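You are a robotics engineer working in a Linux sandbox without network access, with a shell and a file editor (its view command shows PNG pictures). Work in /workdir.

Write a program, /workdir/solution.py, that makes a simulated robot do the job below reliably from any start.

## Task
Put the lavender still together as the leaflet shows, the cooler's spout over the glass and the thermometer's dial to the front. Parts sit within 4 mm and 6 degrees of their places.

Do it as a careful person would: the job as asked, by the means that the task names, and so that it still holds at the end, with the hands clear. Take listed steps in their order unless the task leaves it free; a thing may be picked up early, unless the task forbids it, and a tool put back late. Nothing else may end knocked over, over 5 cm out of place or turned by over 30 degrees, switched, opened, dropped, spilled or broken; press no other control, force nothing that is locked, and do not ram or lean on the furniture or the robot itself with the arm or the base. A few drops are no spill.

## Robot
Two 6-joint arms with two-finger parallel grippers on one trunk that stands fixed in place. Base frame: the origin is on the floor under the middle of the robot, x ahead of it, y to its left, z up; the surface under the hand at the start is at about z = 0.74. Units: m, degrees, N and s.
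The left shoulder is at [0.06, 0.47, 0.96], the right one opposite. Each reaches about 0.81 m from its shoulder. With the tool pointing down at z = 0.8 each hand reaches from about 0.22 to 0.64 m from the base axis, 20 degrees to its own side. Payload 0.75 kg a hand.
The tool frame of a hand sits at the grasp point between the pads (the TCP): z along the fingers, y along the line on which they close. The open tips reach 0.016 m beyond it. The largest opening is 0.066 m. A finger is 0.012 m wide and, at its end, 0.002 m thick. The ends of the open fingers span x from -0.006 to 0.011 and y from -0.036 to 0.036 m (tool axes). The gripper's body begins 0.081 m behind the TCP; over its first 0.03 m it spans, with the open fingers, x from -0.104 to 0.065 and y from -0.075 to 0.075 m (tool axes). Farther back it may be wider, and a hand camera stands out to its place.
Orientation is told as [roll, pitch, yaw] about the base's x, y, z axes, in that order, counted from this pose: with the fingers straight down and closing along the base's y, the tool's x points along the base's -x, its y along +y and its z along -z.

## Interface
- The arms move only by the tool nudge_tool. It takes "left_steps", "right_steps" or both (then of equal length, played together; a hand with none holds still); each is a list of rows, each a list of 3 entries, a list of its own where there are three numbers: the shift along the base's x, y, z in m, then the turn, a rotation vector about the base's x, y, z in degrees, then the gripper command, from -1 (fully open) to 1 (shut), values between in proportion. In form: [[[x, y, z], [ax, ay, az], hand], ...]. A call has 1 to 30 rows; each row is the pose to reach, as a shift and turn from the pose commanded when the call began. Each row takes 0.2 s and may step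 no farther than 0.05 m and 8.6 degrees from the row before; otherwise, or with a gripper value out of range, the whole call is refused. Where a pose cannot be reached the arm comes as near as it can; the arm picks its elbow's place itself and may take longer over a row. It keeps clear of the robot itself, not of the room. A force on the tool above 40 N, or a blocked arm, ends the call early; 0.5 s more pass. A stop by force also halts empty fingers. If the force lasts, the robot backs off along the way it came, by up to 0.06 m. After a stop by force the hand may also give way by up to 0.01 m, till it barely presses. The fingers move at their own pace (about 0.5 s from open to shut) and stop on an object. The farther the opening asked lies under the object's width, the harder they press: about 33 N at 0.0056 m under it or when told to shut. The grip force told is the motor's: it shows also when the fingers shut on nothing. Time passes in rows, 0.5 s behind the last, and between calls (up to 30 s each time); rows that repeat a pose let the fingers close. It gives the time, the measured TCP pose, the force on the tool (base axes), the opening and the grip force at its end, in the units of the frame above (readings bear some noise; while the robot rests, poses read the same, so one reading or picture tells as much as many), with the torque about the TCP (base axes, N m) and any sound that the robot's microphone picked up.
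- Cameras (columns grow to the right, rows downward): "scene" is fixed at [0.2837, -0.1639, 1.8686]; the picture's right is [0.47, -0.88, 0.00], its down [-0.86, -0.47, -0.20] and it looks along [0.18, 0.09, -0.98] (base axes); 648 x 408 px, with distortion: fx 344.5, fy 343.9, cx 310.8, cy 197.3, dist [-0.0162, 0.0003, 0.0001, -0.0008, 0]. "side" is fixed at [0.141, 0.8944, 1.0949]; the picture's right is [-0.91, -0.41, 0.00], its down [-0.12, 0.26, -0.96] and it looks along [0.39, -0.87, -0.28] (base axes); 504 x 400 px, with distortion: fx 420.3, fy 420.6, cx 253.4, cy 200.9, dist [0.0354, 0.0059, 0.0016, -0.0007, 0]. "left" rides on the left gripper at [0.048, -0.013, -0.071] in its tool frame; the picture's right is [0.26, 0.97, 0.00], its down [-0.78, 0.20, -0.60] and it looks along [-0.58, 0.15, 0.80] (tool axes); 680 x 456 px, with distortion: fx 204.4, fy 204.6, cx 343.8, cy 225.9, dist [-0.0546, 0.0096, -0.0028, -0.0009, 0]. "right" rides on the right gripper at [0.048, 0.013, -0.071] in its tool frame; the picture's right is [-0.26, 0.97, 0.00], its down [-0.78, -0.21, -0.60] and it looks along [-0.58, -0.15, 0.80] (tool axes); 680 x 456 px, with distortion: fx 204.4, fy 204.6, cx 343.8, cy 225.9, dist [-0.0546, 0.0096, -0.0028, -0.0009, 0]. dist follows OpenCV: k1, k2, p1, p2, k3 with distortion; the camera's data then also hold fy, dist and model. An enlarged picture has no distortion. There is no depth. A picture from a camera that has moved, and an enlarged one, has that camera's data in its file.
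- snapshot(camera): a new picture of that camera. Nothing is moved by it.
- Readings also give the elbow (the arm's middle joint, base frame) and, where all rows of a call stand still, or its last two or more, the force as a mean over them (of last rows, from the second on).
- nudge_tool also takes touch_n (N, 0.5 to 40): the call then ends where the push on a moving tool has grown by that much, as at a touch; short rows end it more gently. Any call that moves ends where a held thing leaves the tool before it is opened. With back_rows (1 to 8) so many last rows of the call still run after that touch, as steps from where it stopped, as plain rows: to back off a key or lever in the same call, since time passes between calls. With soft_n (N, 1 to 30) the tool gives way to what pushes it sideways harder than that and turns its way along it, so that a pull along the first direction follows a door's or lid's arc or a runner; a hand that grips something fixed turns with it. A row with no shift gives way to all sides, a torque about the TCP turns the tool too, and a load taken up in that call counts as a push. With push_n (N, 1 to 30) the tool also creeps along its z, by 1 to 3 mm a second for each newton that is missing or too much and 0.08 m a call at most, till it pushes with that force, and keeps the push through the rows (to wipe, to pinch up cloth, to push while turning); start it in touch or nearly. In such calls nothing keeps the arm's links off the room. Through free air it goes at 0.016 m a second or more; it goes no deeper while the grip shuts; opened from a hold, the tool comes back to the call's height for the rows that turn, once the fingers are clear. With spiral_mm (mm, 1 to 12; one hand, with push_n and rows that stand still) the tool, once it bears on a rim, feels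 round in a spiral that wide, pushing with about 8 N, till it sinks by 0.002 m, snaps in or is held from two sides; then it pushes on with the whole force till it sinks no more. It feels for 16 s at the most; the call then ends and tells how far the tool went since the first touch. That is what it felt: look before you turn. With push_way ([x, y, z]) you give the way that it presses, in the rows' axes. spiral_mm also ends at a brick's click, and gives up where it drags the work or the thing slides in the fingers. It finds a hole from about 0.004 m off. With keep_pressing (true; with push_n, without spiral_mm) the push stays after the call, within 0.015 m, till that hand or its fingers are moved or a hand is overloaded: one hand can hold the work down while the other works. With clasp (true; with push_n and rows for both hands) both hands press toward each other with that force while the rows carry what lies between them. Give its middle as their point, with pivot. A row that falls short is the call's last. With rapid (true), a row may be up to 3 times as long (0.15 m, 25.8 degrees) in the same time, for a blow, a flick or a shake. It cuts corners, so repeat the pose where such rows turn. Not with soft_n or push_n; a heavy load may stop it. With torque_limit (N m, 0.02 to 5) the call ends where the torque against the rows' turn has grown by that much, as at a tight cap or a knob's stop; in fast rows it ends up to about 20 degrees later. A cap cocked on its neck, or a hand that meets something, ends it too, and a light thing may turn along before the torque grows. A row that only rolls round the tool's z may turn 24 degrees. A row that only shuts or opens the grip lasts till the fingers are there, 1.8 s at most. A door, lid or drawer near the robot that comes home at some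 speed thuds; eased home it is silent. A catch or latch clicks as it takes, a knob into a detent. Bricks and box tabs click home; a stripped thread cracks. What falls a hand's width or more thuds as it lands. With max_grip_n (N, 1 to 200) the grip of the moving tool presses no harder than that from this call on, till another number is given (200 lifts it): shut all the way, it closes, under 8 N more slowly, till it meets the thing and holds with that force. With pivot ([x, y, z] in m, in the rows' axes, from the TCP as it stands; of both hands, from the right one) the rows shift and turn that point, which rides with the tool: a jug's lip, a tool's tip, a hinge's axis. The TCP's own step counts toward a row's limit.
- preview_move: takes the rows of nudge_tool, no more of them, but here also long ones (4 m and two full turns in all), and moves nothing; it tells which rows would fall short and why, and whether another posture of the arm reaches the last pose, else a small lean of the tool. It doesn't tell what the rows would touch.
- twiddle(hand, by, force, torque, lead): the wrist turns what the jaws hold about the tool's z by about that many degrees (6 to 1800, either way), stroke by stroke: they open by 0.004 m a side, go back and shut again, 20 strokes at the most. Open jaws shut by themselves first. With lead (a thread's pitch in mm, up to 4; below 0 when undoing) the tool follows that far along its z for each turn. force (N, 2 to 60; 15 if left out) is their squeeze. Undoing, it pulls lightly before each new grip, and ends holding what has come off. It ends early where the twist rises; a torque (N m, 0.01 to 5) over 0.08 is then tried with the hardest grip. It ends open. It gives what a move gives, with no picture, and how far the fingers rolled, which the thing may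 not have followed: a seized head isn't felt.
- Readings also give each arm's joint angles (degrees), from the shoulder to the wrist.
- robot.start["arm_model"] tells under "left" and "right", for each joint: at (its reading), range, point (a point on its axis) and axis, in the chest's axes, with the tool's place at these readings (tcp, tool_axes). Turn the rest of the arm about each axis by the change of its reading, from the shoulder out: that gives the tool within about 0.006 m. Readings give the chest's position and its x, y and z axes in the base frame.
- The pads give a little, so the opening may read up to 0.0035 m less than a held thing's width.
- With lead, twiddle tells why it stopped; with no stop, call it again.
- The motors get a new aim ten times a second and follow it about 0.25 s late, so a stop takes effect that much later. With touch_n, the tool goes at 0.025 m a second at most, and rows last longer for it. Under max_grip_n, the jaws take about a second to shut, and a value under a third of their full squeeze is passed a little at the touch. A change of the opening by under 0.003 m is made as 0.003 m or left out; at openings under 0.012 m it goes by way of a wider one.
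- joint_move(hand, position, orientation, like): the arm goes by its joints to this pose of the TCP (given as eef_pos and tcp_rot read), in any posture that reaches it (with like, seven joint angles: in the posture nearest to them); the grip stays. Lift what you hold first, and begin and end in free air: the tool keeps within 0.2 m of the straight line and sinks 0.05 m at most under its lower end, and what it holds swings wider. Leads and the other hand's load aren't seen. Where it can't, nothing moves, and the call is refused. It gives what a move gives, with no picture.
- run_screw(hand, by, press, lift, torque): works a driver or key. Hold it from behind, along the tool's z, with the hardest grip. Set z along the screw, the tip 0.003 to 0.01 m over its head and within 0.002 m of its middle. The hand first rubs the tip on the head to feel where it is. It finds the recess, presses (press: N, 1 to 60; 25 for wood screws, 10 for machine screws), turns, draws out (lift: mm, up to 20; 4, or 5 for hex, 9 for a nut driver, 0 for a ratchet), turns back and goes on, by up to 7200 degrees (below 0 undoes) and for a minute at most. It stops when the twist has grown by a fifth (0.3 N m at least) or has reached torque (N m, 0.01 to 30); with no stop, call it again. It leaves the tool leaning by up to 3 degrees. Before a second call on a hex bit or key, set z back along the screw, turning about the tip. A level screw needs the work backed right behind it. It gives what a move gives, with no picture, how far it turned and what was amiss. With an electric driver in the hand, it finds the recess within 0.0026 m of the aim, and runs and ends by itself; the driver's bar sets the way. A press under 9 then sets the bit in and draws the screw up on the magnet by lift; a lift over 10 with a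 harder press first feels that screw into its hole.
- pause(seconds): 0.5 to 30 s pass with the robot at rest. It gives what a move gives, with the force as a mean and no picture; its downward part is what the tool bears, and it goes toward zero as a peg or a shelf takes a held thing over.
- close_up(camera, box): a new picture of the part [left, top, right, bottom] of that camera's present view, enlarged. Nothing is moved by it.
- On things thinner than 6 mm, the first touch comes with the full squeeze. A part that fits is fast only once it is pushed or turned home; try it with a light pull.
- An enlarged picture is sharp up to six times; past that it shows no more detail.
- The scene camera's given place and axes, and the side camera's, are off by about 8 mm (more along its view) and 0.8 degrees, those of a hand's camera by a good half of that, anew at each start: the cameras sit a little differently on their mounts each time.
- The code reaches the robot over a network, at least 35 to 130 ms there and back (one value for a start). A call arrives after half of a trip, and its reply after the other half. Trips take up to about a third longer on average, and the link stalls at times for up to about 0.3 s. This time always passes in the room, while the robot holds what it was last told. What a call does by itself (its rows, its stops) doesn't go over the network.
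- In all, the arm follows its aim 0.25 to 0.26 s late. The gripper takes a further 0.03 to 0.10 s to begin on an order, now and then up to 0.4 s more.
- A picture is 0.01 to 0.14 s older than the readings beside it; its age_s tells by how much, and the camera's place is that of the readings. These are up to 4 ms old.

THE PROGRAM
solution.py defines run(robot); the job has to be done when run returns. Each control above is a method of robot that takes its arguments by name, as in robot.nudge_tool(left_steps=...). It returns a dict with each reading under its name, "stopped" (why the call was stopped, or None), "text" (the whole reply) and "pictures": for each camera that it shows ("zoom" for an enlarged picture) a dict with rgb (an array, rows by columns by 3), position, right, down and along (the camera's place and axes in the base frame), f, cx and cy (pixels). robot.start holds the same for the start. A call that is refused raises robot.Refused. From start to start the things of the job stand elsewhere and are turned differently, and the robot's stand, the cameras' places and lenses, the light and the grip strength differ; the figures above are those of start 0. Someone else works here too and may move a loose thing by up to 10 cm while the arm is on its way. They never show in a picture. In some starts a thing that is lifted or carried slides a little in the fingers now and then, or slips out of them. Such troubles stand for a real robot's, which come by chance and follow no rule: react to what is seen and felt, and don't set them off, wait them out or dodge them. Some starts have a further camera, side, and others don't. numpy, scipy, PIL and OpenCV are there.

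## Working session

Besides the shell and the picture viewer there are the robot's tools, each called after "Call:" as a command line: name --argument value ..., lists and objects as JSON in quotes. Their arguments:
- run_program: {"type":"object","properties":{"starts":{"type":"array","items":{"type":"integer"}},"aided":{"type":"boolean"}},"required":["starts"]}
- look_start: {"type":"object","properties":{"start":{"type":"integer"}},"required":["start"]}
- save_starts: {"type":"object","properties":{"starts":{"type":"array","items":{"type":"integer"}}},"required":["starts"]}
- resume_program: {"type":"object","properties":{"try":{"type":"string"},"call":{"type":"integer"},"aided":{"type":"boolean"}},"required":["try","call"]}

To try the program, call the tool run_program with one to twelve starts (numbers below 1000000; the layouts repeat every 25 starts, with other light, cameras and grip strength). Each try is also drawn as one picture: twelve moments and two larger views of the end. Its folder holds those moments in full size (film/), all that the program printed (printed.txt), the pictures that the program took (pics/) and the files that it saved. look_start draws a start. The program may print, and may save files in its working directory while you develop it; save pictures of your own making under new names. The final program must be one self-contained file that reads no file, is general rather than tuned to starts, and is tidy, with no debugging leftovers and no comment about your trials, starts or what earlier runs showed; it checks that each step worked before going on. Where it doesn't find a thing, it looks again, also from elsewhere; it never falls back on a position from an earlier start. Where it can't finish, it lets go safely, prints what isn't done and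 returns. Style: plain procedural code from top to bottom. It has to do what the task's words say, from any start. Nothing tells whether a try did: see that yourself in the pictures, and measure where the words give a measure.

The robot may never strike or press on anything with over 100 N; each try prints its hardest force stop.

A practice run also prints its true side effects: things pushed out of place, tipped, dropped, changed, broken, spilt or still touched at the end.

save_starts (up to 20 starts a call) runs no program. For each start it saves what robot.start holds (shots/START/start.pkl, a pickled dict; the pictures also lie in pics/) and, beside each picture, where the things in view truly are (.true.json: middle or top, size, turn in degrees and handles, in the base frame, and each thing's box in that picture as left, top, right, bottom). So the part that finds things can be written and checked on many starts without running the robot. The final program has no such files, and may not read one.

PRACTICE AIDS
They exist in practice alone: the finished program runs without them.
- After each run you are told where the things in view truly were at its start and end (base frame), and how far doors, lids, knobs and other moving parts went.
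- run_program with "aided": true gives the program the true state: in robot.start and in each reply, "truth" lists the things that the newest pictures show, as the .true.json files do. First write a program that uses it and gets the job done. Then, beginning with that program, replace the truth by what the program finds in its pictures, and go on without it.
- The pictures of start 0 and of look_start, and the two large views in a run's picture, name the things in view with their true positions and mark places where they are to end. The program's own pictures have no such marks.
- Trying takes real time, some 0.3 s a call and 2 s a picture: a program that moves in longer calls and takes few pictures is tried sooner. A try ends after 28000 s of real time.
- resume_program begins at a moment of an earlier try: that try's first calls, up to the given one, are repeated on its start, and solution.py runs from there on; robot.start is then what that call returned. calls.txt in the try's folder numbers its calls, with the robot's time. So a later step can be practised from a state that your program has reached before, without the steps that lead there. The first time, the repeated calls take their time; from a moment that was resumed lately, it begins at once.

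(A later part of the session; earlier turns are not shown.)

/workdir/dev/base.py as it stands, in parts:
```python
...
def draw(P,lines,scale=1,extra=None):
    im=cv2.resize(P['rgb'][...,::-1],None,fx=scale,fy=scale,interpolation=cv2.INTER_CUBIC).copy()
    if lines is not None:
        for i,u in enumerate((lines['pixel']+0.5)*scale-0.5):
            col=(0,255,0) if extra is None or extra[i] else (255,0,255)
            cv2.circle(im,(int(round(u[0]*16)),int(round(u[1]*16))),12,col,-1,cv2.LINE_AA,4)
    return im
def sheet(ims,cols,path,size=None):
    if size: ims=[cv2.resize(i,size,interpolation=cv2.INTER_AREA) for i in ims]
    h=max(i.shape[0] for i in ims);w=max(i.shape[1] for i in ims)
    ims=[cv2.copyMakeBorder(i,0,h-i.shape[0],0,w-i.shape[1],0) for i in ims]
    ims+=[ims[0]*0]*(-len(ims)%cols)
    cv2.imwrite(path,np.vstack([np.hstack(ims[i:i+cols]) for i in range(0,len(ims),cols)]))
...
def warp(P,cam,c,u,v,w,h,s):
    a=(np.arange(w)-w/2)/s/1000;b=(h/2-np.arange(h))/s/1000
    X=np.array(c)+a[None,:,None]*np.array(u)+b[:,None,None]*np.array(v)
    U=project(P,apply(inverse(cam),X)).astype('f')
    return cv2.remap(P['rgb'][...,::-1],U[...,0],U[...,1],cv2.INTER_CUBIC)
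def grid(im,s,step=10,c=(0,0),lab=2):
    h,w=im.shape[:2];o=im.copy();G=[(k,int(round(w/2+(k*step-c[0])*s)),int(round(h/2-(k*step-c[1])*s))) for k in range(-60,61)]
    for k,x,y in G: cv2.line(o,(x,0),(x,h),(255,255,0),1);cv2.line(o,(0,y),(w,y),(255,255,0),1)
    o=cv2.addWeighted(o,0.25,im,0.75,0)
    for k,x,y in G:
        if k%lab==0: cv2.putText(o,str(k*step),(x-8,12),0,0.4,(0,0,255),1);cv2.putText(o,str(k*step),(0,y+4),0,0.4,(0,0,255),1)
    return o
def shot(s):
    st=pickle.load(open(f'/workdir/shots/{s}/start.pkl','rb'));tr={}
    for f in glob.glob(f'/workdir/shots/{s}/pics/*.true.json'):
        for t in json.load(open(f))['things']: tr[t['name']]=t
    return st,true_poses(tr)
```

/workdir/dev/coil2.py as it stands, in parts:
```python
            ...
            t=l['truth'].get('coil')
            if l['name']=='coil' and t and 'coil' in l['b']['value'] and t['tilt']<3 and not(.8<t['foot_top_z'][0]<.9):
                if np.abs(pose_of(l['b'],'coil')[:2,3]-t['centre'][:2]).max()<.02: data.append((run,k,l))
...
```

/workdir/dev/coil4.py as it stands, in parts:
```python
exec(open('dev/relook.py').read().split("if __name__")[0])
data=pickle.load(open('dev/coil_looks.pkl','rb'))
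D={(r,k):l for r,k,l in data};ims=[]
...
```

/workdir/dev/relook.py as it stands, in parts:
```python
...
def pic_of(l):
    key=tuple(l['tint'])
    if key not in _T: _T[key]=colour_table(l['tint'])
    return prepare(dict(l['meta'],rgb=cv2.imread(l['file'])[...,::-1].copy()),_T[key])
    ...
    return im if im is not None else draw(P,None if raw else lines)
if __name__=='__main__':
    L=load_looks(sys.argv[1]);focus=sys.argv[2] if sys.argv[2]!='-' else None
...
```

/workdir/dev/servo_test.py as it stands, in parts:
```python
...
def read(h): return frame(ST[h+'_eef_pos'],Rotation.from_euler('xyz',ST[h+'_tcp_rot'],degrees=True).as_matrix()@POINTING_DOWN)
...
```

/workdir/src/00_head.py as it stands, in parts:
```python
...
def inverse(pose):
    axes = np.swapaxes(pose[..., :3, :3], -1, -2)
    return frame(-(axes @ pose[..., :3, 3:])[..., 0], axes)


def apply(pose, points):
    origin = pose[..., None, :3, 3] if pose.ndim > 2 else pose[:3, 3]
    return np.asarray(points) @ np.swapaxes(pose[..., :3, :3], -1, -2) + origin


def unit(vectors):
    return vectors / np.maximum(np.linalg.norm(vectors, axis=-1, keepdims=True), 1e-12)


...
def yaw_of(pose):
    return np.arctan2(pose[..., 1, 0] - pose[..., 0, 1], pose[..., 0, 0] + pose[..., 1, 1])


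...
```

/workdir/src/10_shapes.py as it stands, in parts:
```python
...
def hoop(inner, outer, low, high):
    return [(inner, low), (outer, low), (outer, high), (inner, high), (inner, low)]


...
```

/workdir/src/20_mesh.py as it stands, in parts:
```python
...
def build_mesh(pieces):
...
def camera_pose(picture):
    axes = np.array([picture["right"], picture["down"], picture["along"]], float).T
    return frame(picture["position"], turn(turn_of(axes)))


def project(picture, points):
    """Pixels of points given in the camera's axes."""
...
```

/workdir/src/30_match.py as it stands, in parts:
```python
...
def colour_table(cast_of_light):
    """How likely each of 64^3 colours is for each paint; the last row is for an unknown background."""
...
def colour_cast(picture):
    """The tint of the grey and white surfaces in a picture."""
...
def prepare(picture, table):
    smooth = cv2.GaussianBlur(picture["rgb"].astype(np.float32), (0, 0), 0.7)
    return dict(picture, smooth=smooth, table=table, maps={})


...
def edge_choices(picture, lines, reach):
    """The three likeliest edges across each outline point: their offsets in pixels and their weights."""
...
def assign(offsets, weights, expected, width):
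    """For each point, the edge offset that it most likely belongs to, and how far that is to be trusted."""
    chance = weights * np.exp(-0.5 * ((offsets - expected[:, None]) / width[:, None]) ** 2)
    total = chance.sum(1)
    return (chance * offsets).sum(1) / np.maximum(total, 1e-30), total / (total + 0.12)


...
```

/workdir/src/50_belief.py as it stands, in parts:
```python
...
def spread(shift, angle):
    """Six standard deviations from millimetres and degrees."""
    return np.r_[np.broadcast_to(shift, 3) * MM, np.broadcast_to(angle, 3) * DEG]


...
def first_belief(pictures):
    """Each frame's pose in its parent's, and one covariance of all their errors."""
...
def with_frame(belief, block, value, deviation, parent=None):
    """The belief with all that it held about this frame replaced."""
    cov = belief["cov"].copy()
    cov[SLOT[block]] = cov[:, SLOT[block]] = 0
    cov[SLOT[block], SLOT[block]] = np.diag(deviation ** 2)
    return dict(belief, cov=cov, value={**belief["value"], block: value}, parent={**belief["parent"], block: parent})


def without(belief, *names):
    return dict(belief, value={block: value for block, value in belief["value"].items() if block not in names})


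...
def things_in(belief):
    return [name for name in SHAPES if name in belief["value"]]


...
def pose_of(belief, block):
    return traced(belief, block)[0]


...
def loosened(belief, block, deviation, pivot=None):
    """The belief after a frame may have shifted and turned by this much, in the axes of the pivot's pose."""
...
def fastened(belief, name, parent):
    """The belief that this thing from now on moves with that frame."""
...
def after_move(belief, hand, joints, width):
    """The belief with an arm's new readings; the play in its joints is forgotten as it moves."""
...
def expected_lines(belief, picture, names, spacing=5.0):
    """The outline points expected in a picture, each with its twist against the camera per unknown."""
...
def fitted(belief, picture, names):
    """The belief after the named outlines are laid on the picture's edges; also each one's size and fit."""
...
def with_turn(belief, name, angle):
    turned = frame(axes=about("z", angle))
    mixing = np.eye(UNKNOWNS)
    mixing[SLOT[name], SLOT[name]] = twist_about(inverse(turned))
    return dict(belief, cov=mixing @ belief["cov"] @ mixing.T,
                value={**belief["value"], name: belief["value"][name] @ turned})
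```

View /workdir/v/a.png

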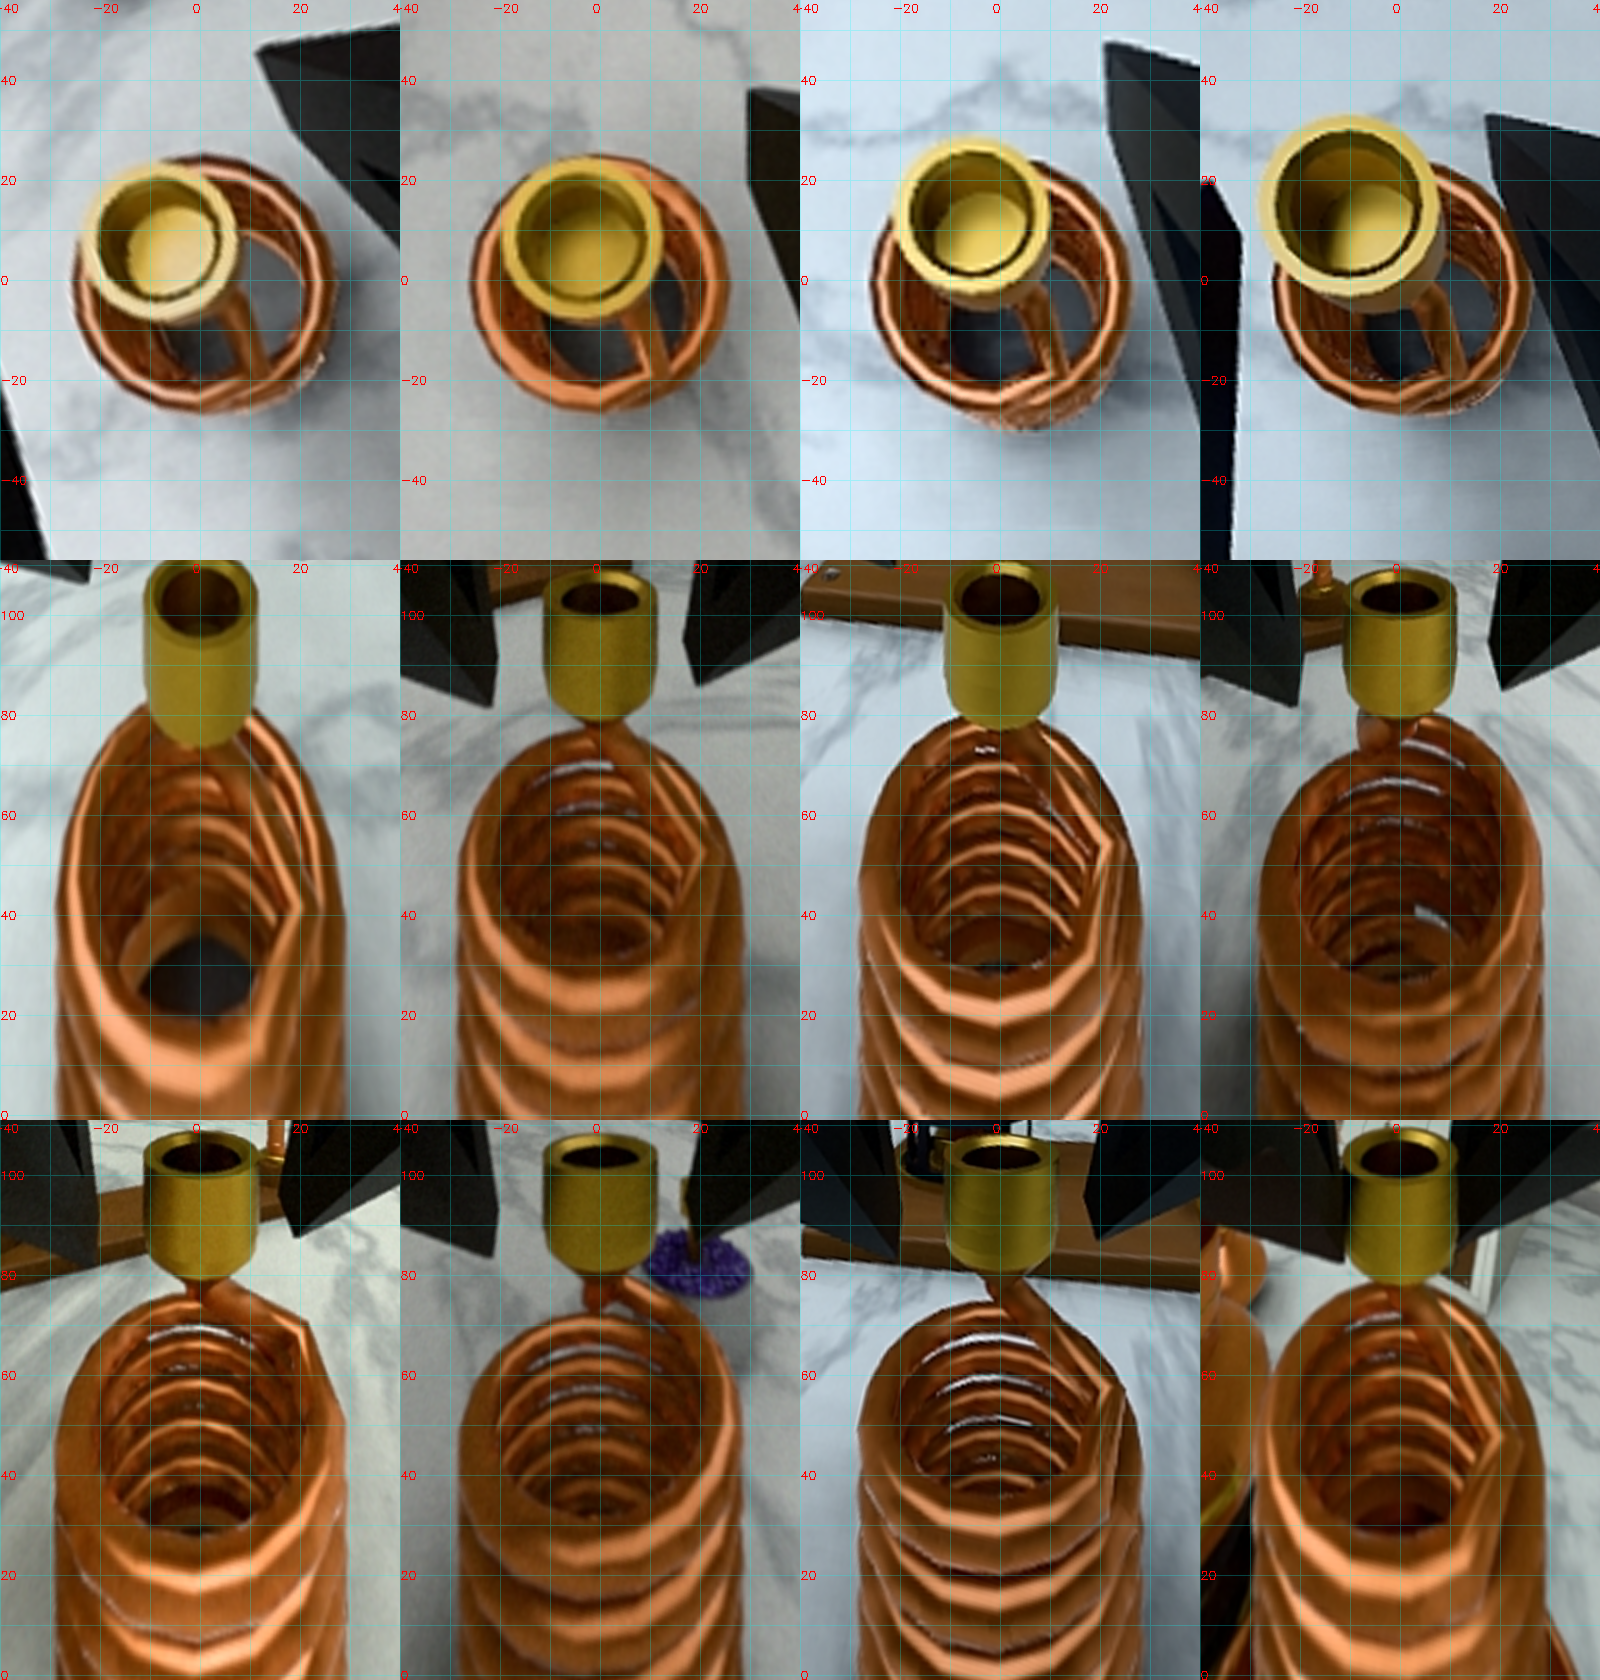

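```bash
cd /workdir && cat > dev/coil5.py <<'E'
exec(open('dev/relook.py').read().split("if __name__")[0])
data=pickle.load(open('dev/coil_looks.pkl','rb'))
def model(p):
    a1,z1,pitch,R,r,z3,ring,ri,ro=p
    hel=[(R*np.cos(a1*DEG-k*np.pi/8),R*np.sin(a1*DEG-k*np.pi/8),z1-pitch*k/16) for k in range(int((z1-8)/pitch*16),-1,-1)]
    return [("round","copper",hoop(ri,ro,0,ring)),("tube","copper",hel,r),("tube","copper",[hel[-1],(0,0,z3)],r),("tube","copper",[(0,0,z3-1),(0,0,81)],r),SHAPES['coil'][2]]
S=[]
for run,k,l in data[::3]:
    if l['truth']['coil']['foot_top_z'][0]>.8: continue
    P=pic_of(l);b=l['b'];ty=(l['truth']['coil']['yaw']+90)*DEG
    b=fastened(b,'coil',None);b=with_turn(b,'coil',ty-yaw_of(pose_of(b,'coil')));b=dict(b,cov=b['cov']*0)
    b=without(b,*[n for n in things_in(b) if n!='coil'])
    b=with_frame(b,'coil',pose_of(b,'coil'),spread((1.5,1.5,1),(1,1,0.01)));S.append([P,b])
print(len(S))
def score(p):
    MESHES['coil']=build_mesh(model(p));q=[]
    for s in S:
        P,b=s;t,f=fitted(b,P,['coil'])
        lines=expected_lines(t,P,['coil'],2.5);tell=lines['paint']!=lines['behind']
        w=np.hypot(.8,.35*MM*lines['scale']);tr=assign(*edge_choices(P,lines,4),np.zeros(len(w)),w)[1]
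        q.append((tr[tell].mean(),tr.mean()))
    return np.mean(q,0)
p=np.array([-59,62.5,10.4,24,3.3,76,5,20,27.4]);st=np.array([4,.8,.3,.3,.2,1.5,1.2,1.5,.5])
best=score(p);print(best,flush=True)
for it in range(2):
  for i in range(len(p)):
    for sgn in (1,-1):
        ok=False
        while True:
            t=p.copy();t[i]+=sgn*st[i];s=score(t)
            if s.sum()>best.sum()+.0005: p,best,ok=t,s,True
            else: break
        if ok: break
    print(i,p,best*100,flush=True)
  st/=2
E
timeout 570 python3 dev/coil5.py
```

```text
17
[0.73 0.56]
0 [-51.   62.5  10.4  24.    3.3  76.    5.   20.   27.4] [73.68 56.63]
1 [-51.   60.1  10.4  24.    3.3  76.    5.   20.   27.4] [75.87 58.43]
2 [-51.   60.1   9.5  24.    3.3  76.    5.   20.   27.4] [79.72 57.29]
3 [-51.   60.1   9.5  23.7   3.3  76.    5.   20.   27.4] [80.21 57.32]
4 [-51.   60.1   9.5  23.7   3.7  76.    5.   20.   27.4] [81.33 59.1 ]
5 [-51.   60.1   9.5  23.7   3.7  76.    5.   20.   27.4] [81.33 59.1 ]
6 [-51.   60.1   9.5  23.7   3.7  76.    5.   20.   27.4] [81.33 59.1 ]
7 [-51.   60.1   9.5  23.7   3.7  76.    5.   20.   27.4] [81.33 59.1 ]
8 [-51.   60.1   9.5  23.7   3.7  76.    5.   20.   26.9] [81.33 59.41]
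0 [-51.   60.1   9.5  23.7   3.7  76.    5.   20.   26.9] [81.33 59.41]
1 [-51.   59.3   9.5  23.7   3.7  76.    5.   20.   26.9] [81.21 59.85]
2 [-51.   59.3   9.5  23.7   3.7  76.    5.   20.   26.9] [81.21 59.85]
3 [-51.    59.3    9.5   23.55   3.7   76.     5.    20.    26.9 ] [81.41 59.84]
4 [-51.    59.3    9.5   23.55   3.9   76.     5.    20.    26.9 ] [81.23 60.4 ]
5 [-51.    59.3    9.5   23.55   3.9   76.75   5.    20.    26.9 ] [81.38 60.58]
6 [-51.    59.3    9.5   23.55   3.9   76.75   5.    20.    26.9 ] [81.38 60.58]
7 [-51.    59.3    9.5   23.55   3.9   76.75   5.    20.    26.9 ] [81.38 60.58]
8 [-51.    59.3    9.5   23.55   3.9   76.75   5.    20.    26.9 ] [81.38 60.58]
```

```bash
cd /workdir && cat > dev/coil6.py <<'E'
exec(open('dev/coil5.py').read().split("p=np.array([-59")[0])
for pitch in map(float,sys.argv[1:]):
    print(pitch,np.array([score([-54,z1,pitch,23.6,3.6,76.5,5,20,27]) for z1 in (58.2,59,59.8,60.6)]).T*100,flush=True)
E
(python3 dev/coil6.py 8.2 8.5 8.8 > v/o1 &) ; python3 dev/coil6.py 9.1 9.4 9.7; sleep 10; cat v/o1
```

```text
17
9.1 [[80.17 80.88 81.24 81.34]
 [57.83 57.88 57.89 57.58]]
9.4 [[79.66 81.1  81.19 80.83]
 [58.79 59.21 58.63 58.15]]
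9.7 [[79.5  81.05 81.44 81.17]
 [59.44 59.93 59.95 59.64]]
17
8.2 [[81.02 82.07 82.02 81.24]
 [57.81 58.26 58.13 57.67]]
8.5 [[80.38 81.49 81.79 81.32]
 [57.17 57.74 57.92 57.45]]
8.8 [[80.28 81.22 81.11 80.55]
 [57.29 57.51 57.27 56.93]]
```

```bash
cd /workdir && (cat src/00_head.py src/20_mesh.py | sed '/^def finger_shape/,/^# ------.*pictures/d'; cat <<'E'

import pickle
def run(robot):
    st=robot.start
    if 'side' not in st['pictures']: return
    P=st['pictures']['side'];out=[]
    for t in st['truth']:
        if t['name'] in ('cooling coil',):
            u=project(P,apply(inverse(camera_pose(P)),np.array(t['centre'])))
            r=robot.close_up(camera='side',box=[int(u[0]-42),int(u[1]-33),int(u[0]+42),int(u[1]+33)])
            out.append((t,r['pictures']['zoom']))
    pickle.dump(out,open('z.pkl','wb'))
E
) > solution.py; python3 -c "import solution"; python3 - <<'E'
import pickle,numpy as np
for s in range(25):
    st=pickle.load(open(f'/workdir/shots/{s}/start.pkl','rb'));print(s,'side' in st['pictures'],end='; ')
E
```

```text
0 True; 1 True; 2 True; 3 True; 4 True; 5 True; 6 True; 7 True; 8 True; 9 True; 10 True; 11 True; 12 True; 13 True; 14 True; 15 True; 16 True; 17 True; 18 True; 19 True; 20 True; 21 True; 22 True; 23 True; 24 True; 
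```

Call:
run_program --starts '[0,1,3,5,8,11,22,4]' --aided true

```text
start 0: the program ran to its end; ended at 0 s after 1 calls; force stops 0; side effects: none; picture: runs/019_start0/film.png
truly, at the start (base frame, m): spirit burner middle [0.653, 0.38, 0.761], turned -104.0 degrees; stove ring middle [0.402, 0.441, 0.769], turned -100.0 degrees; still pot middle [0.421, 0.23, 0.784], turned 3.0 degrees; still column middle [0.548, 0.336, 0.765], turned -92.0 degrees; lavender sieve middle [0.439, -0.481, 0.771], turned -122.0 degrees; onion dome middle [0.619, 0.237, 0.783], turned -111.0 degrees; catch glass middle [0.573, -0.422, 0.766], turned -92.0 degrees; cooler pedestal middle [0.454, -0.355, 0.777], turned -90.0 degrees; cooler bucket middle [0.485, -0.253, 0.782], turned -93.0 degrees; cooling coil middle [0.375, -0.304, 0.792], turned -88.0 degrees; swan neck pipe middle [0.668, -0.373, 0.821], turned -98.0 degrees; dial thermometer middle [0.687, -0.243, 0.788], turned -98.0 degrees
truly, at the end (base frame, m): spirit burner middle [0.653, 0.38, 0.761], turned -104.0 degrees; stove ring middle [0.402, 0.441, 0.769], turned -100.0 degrees; still pot middle [0.421, 0.23, 0.784], turned 3.0 degrees; still column middle [0.548, 0.336, 0.765], turned -92.0 degrees; lavender sieve middle [0.439, -0.481, 0.771], turned -122.0 degrees; onion dome middle [0.619, 0.237, 0.783], turned -111.0 degrees; catch glass middle [0.573, -0.422, 0.766], turned -92.0 degrees; cooler pedestal middle [0.454, -0.355, 0.777], turned -90.0 degrees; cooler bucket middle [0.485, -0.253, 0.782], turned -93.0 degrees; cooling coil middle [0.375, -0.304, 0.792], turned -88.0 degrees; swan neck pipe middle [0.668, -0.373, 0.821], turned -98.0 degrees; dial thermometer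 middle [0.687, -0.243, 0.788], turned -98.0 degrees

start 1: the program ran to its end; ended at 0 s after 1 calls; force stops 0; side effects: none; picture: runs/019_start1/film.png
truly, at the start (base frame, m): spirit burner middle [0.675, 0.41, 0.761], turned -86.0 degrees; stove ring middle [0.437, 0.422, 0.769], turned -115.0 degrees; still pot middle [0.399, 0.226, 0.784], turned 3.0 degrees; still column middle [0.589, 0.417, 0.765], turned -90.0 degrees; lavender sieve middle [0.446, -0.442, 0.771], turned -67.0 degrees; onion dome middle [0.571, 0.262, 0.783], turned -54.0 degrees; catch glass middle [0.581, -0.367, 0.766], turned -112.0 degrees; cooler pedestal middle [0.46, -0.353, 0.777], turned -77.0 degrees; cooler bucket middle [0.534, -0.252, 0.782], turned -84.0 degrees; cooling coil middle [0.413, -0.245, 0.792], turned -123.0 degrees; swan neck pipe middle [0.722, -0.334, 0.821], turned -112.0 degrees; dial thermometer middle [0.771, -0.212, 0.788], turned -112.0 degrees
truly, at the end (base frame, m): spirit burner middle [0.675, 0.41, 0.761], turned -86.0 degrees; stove ring middle [0.437, 0.422, 0.769], turned -115.0 degrees; still pot middle [0.399, 0.226, 0.784], turned 3.0 degrees; still column middle [0.589, 0.417, 0.765], turned -90.0 degrees; lavender sieve middle [0.446, -0.442, 0.771], turned -67.0 degrees; onion dome middle [0.571, 0.262, 0.783], turned -54.0 degrees; catch glass middle [0.581, -0.367, 0.766], turned -112.0 degrees; cooler pedestal middle [0.46, -0.353, 0.777], turned -77.0 degrees; cooler bucket middle [0.534, -0.252, 0.782], turned -84.0 degrees; cooling coil middle [0.413, -0.245, 0.792], turned -123.0 degrees; swan neck pipe middle [0.722, -0.334, 0.821], turned -112.0 degrees; dial thermometer middle [0.771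, -0.212, 0.788], turned -112.0 degrees

start 3: the program ran to its end; ended at 0 s after 1 calls; force stops 0; side effects: none; picture: runs/019_start3/film.png
truly, at the start (base frame, m): spirit burner middle [0.649, 0.435, 0.761], turned -78.0 degrees; stove ring middle [0.431, 0.456, 0.769], turned -82.0 degrees; still pot middle [0.397, 0.249, 0.784], turned -15.0 degrees; still column middle [0.549, 0.39, 0.765], turned -102.0 degrees; lavender sieve middle [0.441, -0.456, 0.771], turned -63.0 degrees; onion dome middle [0.581, 0.262, 0.783], turned -99.0 degrees; catch glass middle [0.591, -0.434, 0.766], turned -83.0 degrees; cooler pedestal middle [0.606, -0.356, 0.777], turned -89.0 degrees; cooler bucket middle [0.528, -0.23, 0.782], turned -104.0 degrees; cooling coil middle [0.42, -0.362, 0.792], turned -96.0 degrees; swan neck pipe middle [0.771, -0.296, 0.821], turned -60.0 degrees; dial thermometer middle [0.706, -0.183, 0.788], turned -60.0 degrees; pipe rest middle [0.763, -0.281, 0.79], turned -60.0 degrees
truly, at the end (base frame, m): spirit burner middle [0.649, 0.435, 0.761], turned -78.0 degrees; stove ring middle [0.431, 0.456, 0.769], turned -82.0 degrees; still pot middle [0.397, 0.249, 0.784], turned -15.0 degrees; still column middle [0.549, 0.39, 0.765], turned -102.0 degrees; lavender sieve middle [0.441, -0.456, 0.771], turned -63.0 degrees; onion dome middle [0.581, 0.262, 0.783], turned -99.0 degrees; catch glass middle [0.591, -0.434, 0.766], turned -83.0 degrees; cooler pedestal middle [0.606, -0.356, 0.777], turned -89.0 degrees; cooler bucket middle [0.528, -0.23, 0.782], turned -104.0 degrees; cooling coil middle [0.42, -0.362, 0.792], turned -96.0 degrees; swan neck pipe middle [0.771, -0.296, 0.821], turned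 -60.0 degrees; dial thermometer middle [0.706, -0.183, 0.788], turned -60.0 degrees; pipe rest middle [0.763, -0.281, 0.79], turned -60.0 degrees

start 5: the program ran to its end; ended at 0 s after 1 calls; force stops 0; side effects: none; picture: runs/019_start5/film.png
truly, at the start (base frame, m): spirit burner middle [0.664, 0.43, 0.761], turned -113.0 degrees; stove ring middle [0.403, 0.411, 0.769], turned -79.0 degrees; still pot middle [0.385, 0.253, 0.784], turned -30.0 degrees; still column middle [0.525, 0.416, 0.765], turned -117.0 degrees; lavender sieve middle [0.566, -0.481, 0.771], turned -99.0 degrees; onion dome middle [0.605, 0.213, 0.783], turned -123.0 degrees; catch glass middle [0.656, -0.439, 0.766], turned -67.0 degrees; cooler pedestal middle [0.533, -0.353, 0.777], turned -61.0 degrees; cooler bucket middle [0.408, -0.251, 0.782], turned -97.0 degrees; cooling coil middle [0.542, -0.234, 0.792], turned -128.0 degrees; swan neck pipe middle [0.687, -0.254, 0.821], turned -87.0 degrees; dial thermometer middle [0.679, -0.123, 0.788], turned -87.0 degrees
truly, at the end (base frame, m): spirit burner middle [0.664, 0.43, 0.761], turned -113.0 degrees; stove ring middle [0.403, 0.411, 0.769], turned -79.0 degrees; still pot middle [0.385, 0.253, 0.784], turned -30.0 degrees; still column middle [0.525, 0.416, 0.765], turned -117.0 degrees; lavender sieve middle [0.566, -0.481, 0.771], turned -99.0 degrees; onion dome middle [0.605, 0.213, 0.783], turned -123.0 degrees; catch glass middle [0.656, -0.439, 0.766], turned -67.0 degrees; cooler pedestal middle [0.533, -0.353, 0.777], turned -61.0 degrees; cooler bucket middle [0.408, -0.251, 0.782], turned -97.0 degrees; cooling coil middle [0.542, -0.234, 0.792], turned -128.0 degrees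; swan neck pipe middle [0.687, -0.254, 0.821], turned -87.0 degrees; dial thermometer middle [0.679, -0.123, 0.788], turned -87.0 degrees

start 8: the program ran to its end; ended at 0 s after 1 calls; force stops 0; side effects: none; picture: runs/019_start8/film.png
truly, at the start (base frame, m): spirit burner middle [0.662, 0.434, 0.761], turned -118.0 degrees; stove ring middle [0.428, 0.437, 0.769], turned -101.0 degrees; still pot middle [0.343, 0.259, 0.784], turned -11.0 degrees; still column middle [0.565, 0.337, 0.765], turned -123.0 degrees; lavender sieve middle [0.545, -0.478, 0.771], turned -57.0 degrees; onion dome middle [0.501, 0.232, 0.783], turned -102.0 degrees; catch glass middle [0.623, -0.391, 0.766], turned -121.0 degrees; cooler pedestal middle [0.561, -0.303, 0.777], turned -117.0 degrees; cooler bucket middle [0.419, -0.239, 0.782], turned -69.0 degrees; cooling coil middle [0.365, -0.375, 0.792], turned -116.0 degrees; swan neck pipe middle [0.745, -0.262, 0.821], turned -85.0 degrees; dial thermometer middle [0.733, -0.131, 0.788], turned -85.0 degrees
truly, at the end (base frame, m): spirit burner middle [0.662, 0.434, 0.761], turned -118.0 degrees; stove ring middle [0.428, 0.437, 0.769], turned -101.0 degrees; still pot middle [0.343, 0.259, 0.784], turned -11.0 degrees; still column middle [0.565, 0.337, 0.765], turned -123.0 degrees; lavender sieve middle [0.545, -0.478, 0.771], turned -57.0 degrees; onion dome middle [0.501, 0.232, 0.783], turned -102.0 degrees; catch glass middle [0.623, -0.391, 0.766], turned -121.0 degrees; cooler pedestal middle [0.561, -0.303, 0.777], turned -117.0 degrees; cooler bucket middle [0.419, -0.239, 0.782], turned -69.0 degrees; cooling coil middle [0.365, -0.375, 0.792], turned -116.0 degrees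; swan neck pipe middle [0.745, -0.262, 0.821], turned -85.0 degrees; dial thermometer middle [0.733, -0.131, 0.788], turned -85.0 degrees

start 11: the program ran to its end; ended at 0 s after 1 calls; force stops 0; side effects: none; picture: runs/019_start11/film.png
truly, at the start (base frame, m): spirit burner middle [0.664, 0.413, 0.761], turned -83.0 degrees; stove ring middle [0.457, 0.411, 0.769], turned -76.0 degrees; still pot middle [0.404, 0.263, 0.784], turned 6.0 degrees; still column middle [0.587, 0.427, 0.765], turned -98.0 degrees; lavender sieve middle [0.505, -0.47, 0.771], turned -93.0 degrees; onion dome middle [0.592, 0.224, 0.783], turned -97.0 degrees; catch glass middle [0.575, -0.471, 0.766], turned -62.0 degrees; cooler pedestal middle [0.562, -0.366, 0.777], turned -111.0 degrees; cooler bucket middle [0.393, -0.247, 0.782], turned -59.0 degrees; cooling coil middle [0.52, -0.284, 0.792], turned -84.0 degrees; swan neck pipe middle [0.732, -0.312, 0.821], turned -64.0 degrees; dial thermometer middle [0.674, -0.195, 0.788], turned -64.0 degrees
truly, at the end (base frame, m): spirit burner middle [0.664, 0.413, 0.761], turned -83.0 degrees; stove ring middle [0.457, 0.411, 0.769], turned -76.0 degrees; still pot middle [0.404, 0.263, 0.784], turned 6.0 degrees; still column middle [0.587, 0.427, 0.765], turned -98.0 degrees; lavender sieve middle [0.505, -0.47, 0.771], turned -93.0 degrees; onion dome middle [0.592, 0.224, 0.783], turned -97.0 degrees; catch glass middle [0.575, -0.471, 0.766], turned -62.0 degrees; cooler pedestal middle [0.562, -0.366, 0.777], turned -111.0 degrees; cooler bucket middle [0.393, -0.247, 0.782], turned -59.0 degrees; cooling coil middle [0.52, -0.284, 0.792], turned -84.0 degrees; swan neck pipe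 middle [0.732, -0.312, 0.821], turned -64.0 degrees; dial thermometer middle [0.674, -0.195, 0.788], turned -64.0 degrees

start 22: the program ran to its end; ended at 0 s after 1 calls; force stops 0; side effects: none; picture: runs/019_start22/film.png
truly, at the start (base frame, m): spirit burner middle [0.66, 0.389, 0.761], turned -92.0 degrees; stove ring middle [0.441, 0.415, 0.769], turned -85.0 degrees; still pot middle [0.375, 0.261, 0.784], turned 20.0 degrees; still column middle [0.534, 0.285, 0.765], turned -73.0 degrees; lavender sieve middle [0.518, -0.49, 0.771], turned -100.0 degrees; onion dome middle [0.65, 0.275, 0.783], turned -117.0 degrees; catch glass middle [0.543, -0.373, 0.766], turned -122.0 degrees; cooler pedestal middle [0.412, -0.324, 0.777], turned -86.0 degrees; cooler bucket middle [0.578, -0.241, 0.782], turned -72.0 degrees; cooling coil middle [0.325, -0.372, 0.792], turned -66.0 degrees; swan neck pipe middle [0.783, -0.268, 0.821], turned -71.0 degrees; dial thermometer middle [0.74, -0.144, 0.788], turned -71.0 degrees; pipe rest middle [0.778, -0.251, 0.79], turned -71.0 degrees
truly, at the end (base frame, m): spirit burner middle [0.66, 0.389, 0.761], turned -92.0 degrees; stove ring middle [0.441, 0.415, 0.769], turned -85.0 degrees; still pot middle [0.375, 0.261, 0.784], turned 20.0 degrees; still column middle [0.534, 0.285, 0.765], turned -73.0 degrees; lavender sieve middle [0.518, -0.49, 0.771], turned -100.0 degrees; onion dome middle [0.65, 0.275, 0.783], turned -117.0 degrees; catch glass middle [0.543, -0.373, 0.766], turned -122.0 degrees; cooler pedestal middle [0.412, -0.324, 0.777], turned -86.0 degrees; cooler bucket middle [0.578, -0.241, 0.782], turned -72.0 degrees; cooling coil middle [0.325, -0.372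, 0.792], turned -66.0 degrees; swan neck pipe middle [0.783, -0.268, 0.821], turned -71.0 degrees; dial thermometer middle [0.74, -0.144, 0.788], turned -71.0 degrees; pipe rest middle [0.778, -0.251, 0.79], turned -71.0 degrees

start 4: the program ran to its end; ended at 0 s after 1 calls; force stops 0; side effects: none; picture: runs/019_start4/film.png
truly, at the start (base frame, m): spirit burner middle [0.654, 0.44, 0.761], turned -64.0 degrees; stove ring middle [0.368, 0.396, 0.769], turned -105.0 degrees; still pot middle [0.413, 0.234, 0.784], turned 21.0 degrees; still column middle [0.511, 0.403, 0.765], turned -86.0 degrees; lavender sieve middle [0.425, -0.478, 0.771], turned -109.0 degrees; onion dome middle [0.624, 0.28, 0.783], turned -130.0 degrees; catch glass middle [0.587, -0.491, 0.766], turned -91.0 degrees; cooler pedestal middle [0.505, -0.37, 0.777], turned -74.0 degrees; cooler bucket middle [0.397, -0.221, 0.782], turned -97.0 degrees; cooling coil middle [0.4, -0.333, 0.792], turned -58.0 degrees; swan neck pipe middle [0.719, -0.305, 0.821], turned -66.0 degrees; dial thermometer middle [0.666, -0.186, 0.788], turned -66.0 degrees
truly, at the end (base frame, m): spirit burner middle [0.654, 0.44, 0.761], turned -64.0 degrees; stove ring middle [0.368, 0.396, 0.769], turned -105.0 degrees; still pot middle [0.413, 0.234, 0.784], turned 21.0 degrees; still column middle [0.511, 0.403, 0.765], turned -86.0 degrees; lavender sieve middle [0.425, -0.478, 0.771], turned -109.0 degrees; onion dome middle [0.624, 0.28, 0.783], turned -130.0 degrees; catch glass middle [0.587, -0.491, 0.766], turned -91.0 degrees; cooler pedestal middle [0.505, -0.37, 0.777], turned -74.0 degrees; cooler bucket middle [0.397, -0.221, 0.782], turned -97.0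 degrees; cooling coil middle [0.4, -0.333, 0.792], turned -58.0 degrees; swan neck pipe middle [0.719, -0.305, 0.821], turned -66.0 degrees; dial thermometer middle [0.666, -0.186, 0.788], turned -66.0 degrees
```

```bash
cd /workdir && cat > dev/coil7.py <<'E'
exec(open('dev/base.py').read())
ims=[]
for s in [0,1,3,5,8,11,22,4]:
    (t,P),=pickle.load(open(f'runs/019_start{s}/z.pkl','rb'));cam=camera_pose(P);c=np.array(t['centre'])
    d=unit((cam[:3,3]-c)*(1,1,0));u=np.cross(UP,d)
    print(s,np.degrees(np.arctan2(d[1],d[0]))-(t['yaw']+90),np.degrees(np.arcsin(unit(cam[:3,3]-c)[2])))
    ims.append(grid(warp(P,cam,c,u,(0,0,1),400,620,4.5),4.5,c=(0,52.5)))
sheet(ims,4,'v/a.png')
E
python3 dev/coil7.py
```

```text
0 99.0485786589927 13.9320605773067
1 154.03415157275893 21.694392658635174
3 -93.12752865128134 20.568348247736022
5 142.24110336103354 21.622788372846127
8 121.09427543184647 17.16685481180552
11 99.3509800263929 17.234706954954326
22 63.12873999413492 15.736101827847596
4 -147.2634954257395 42.269473132479035
```

View /workdir/v/a.png

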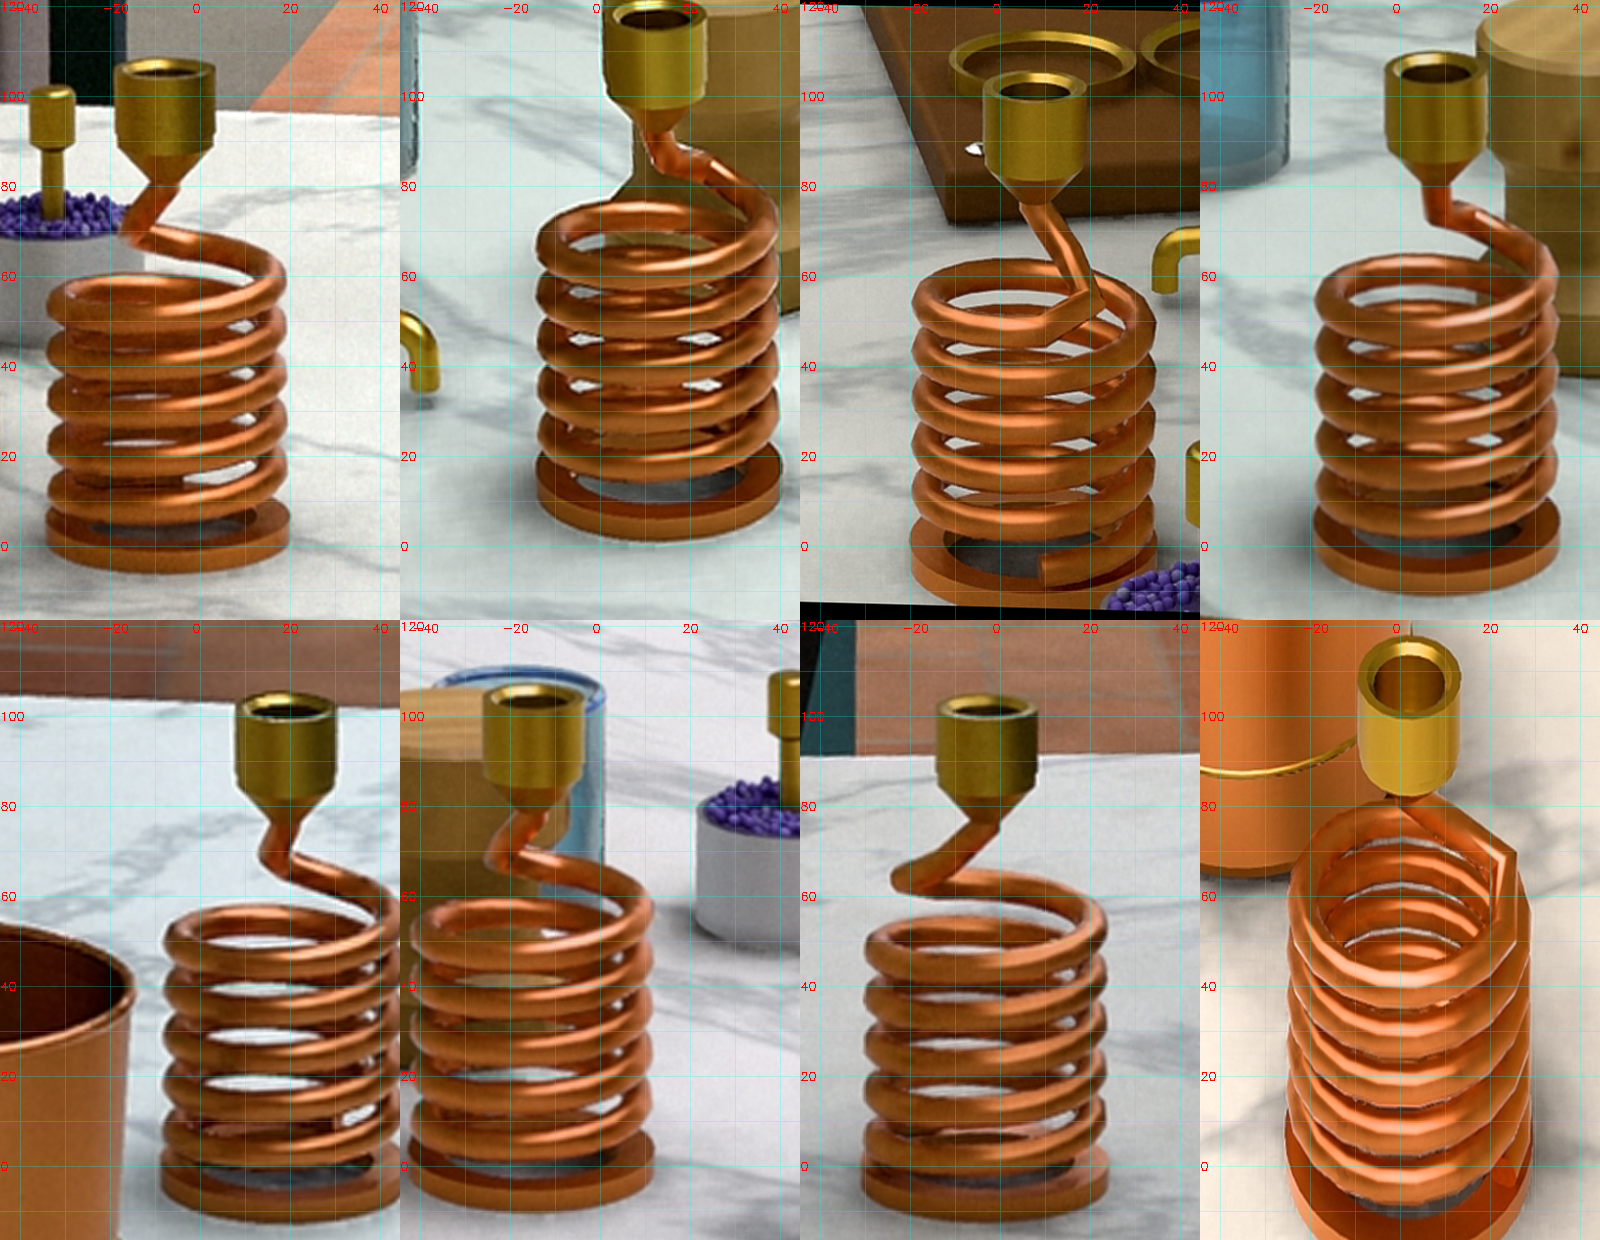

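```bash
cd /workdir && cat > dev/coil8.py <<'E'
exec(open('dev/coil5.py').read().split("p=np.array([-59")[0])
S=S[::2]
def model(p):
    R,r,z0,z1,a2,r2,z2,z3,ring,ri,ro=p
    hel=[(R*np.sin(k*np.pi/8),-R*np.cos(k*np.pi/8),z0+(z1-z0)*k/80) for k in range(81)]
    return [("round","copper",hoop(ri,ro,0,ring)),("tube","copper",hel+[(r2*np.cos(a2*DEG),r2*np.sin(a2*DEG),z2),(0,0,z3)],r),SHAPES['coil'][2]]
p=np.array([23.3,3.2,8,60,-60,22,66,80,5,19,26.8]);st=np.array([.3,.2,.5,.5,3,1,1,1,.6,1,.3])
MESHES['coil']=build_mesh(model(p))
for s in [0,1,3,5,8,11,22,4]:
    (t,P),=pickle.load(open(f'runs/019_start{s}/z.pkl','rb'));st0,T=shot(s)
    P=prepare(dict(P,camera='side'),colour_table(colour_cast(st0['pictures']['side'])))
    b=first_belief(st0['pictures'])
    for h in HANDS: b=after_move(b,h,np.array([0,-1,1,0,1,0.]),.06)
    b=with_frame(b,'coil',T['coil'],np.zeros(6));b,f=fitted(b,P,['coil']);b,f=fitted(loosened(b,'coil',spread(2,.5)),P,['coil']);print(s,f)
    b=dict(b,cov=b['cov']*0);b=with_frame(b,'coil',pose_of(b,'coil'),spread((1.5,1.5,1),(1,1,0.01)));S.append([P,b])
best=score(p);print(best,flush=True)
for it in range(2):
  for i in range(len(p)):
    for sgn in (1,-1):
        ok=False
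        while True:
            t=p.copy();t[i]+=sgn*st[i];s=score(t)
            if s.sum()>best.sum()+.0005: p,best,ok=t,s,True
            else: break
        if ok: break
  print(i,p,best*100,flush=True)
  st/=2
score(p)
sheet([draw(P,expected_lines(fitted(b,P,['coil'])[0],P,['coil'],3),1.3) for P,b in S[-8:]],3,'v/a.png')
E
timeout 570 python3 dev/coil8.py
```

```text
17
0 {'coil': (np.int64(287), np.float64(0.7448360477540444))}
1 {'coil': (np.int64(113), np.float64(0.5249505658377102))}
3 {'coil': (np.int64(427), np.float64(0.7253660981546051))}
5 {'coil': (np.int64(301), np.float64(0.7136580541174753))}
8 {'coil': (np.int64(227), np.float64(0.8133140112579534))}
11 {'coil': (np.int64(324), np.float64(0.6425492329217848))}
22 {'coil': (np.int64(299), np.float64(0.759172226972898))}
4 {'coil': (np.int64(457), np.float64(0.6633249715928194))}
[0.71 0.62]
10 [ 23.3   3.6   8.5  60.  -57.   18.   65.   79.    5.   20.   26.8] [77.71 63.59]
10 [ 23.45   3.6    8.5   60.   -57.    18.    65.    79.     5.    20.    26.8 ] [77.68 63.68]
```

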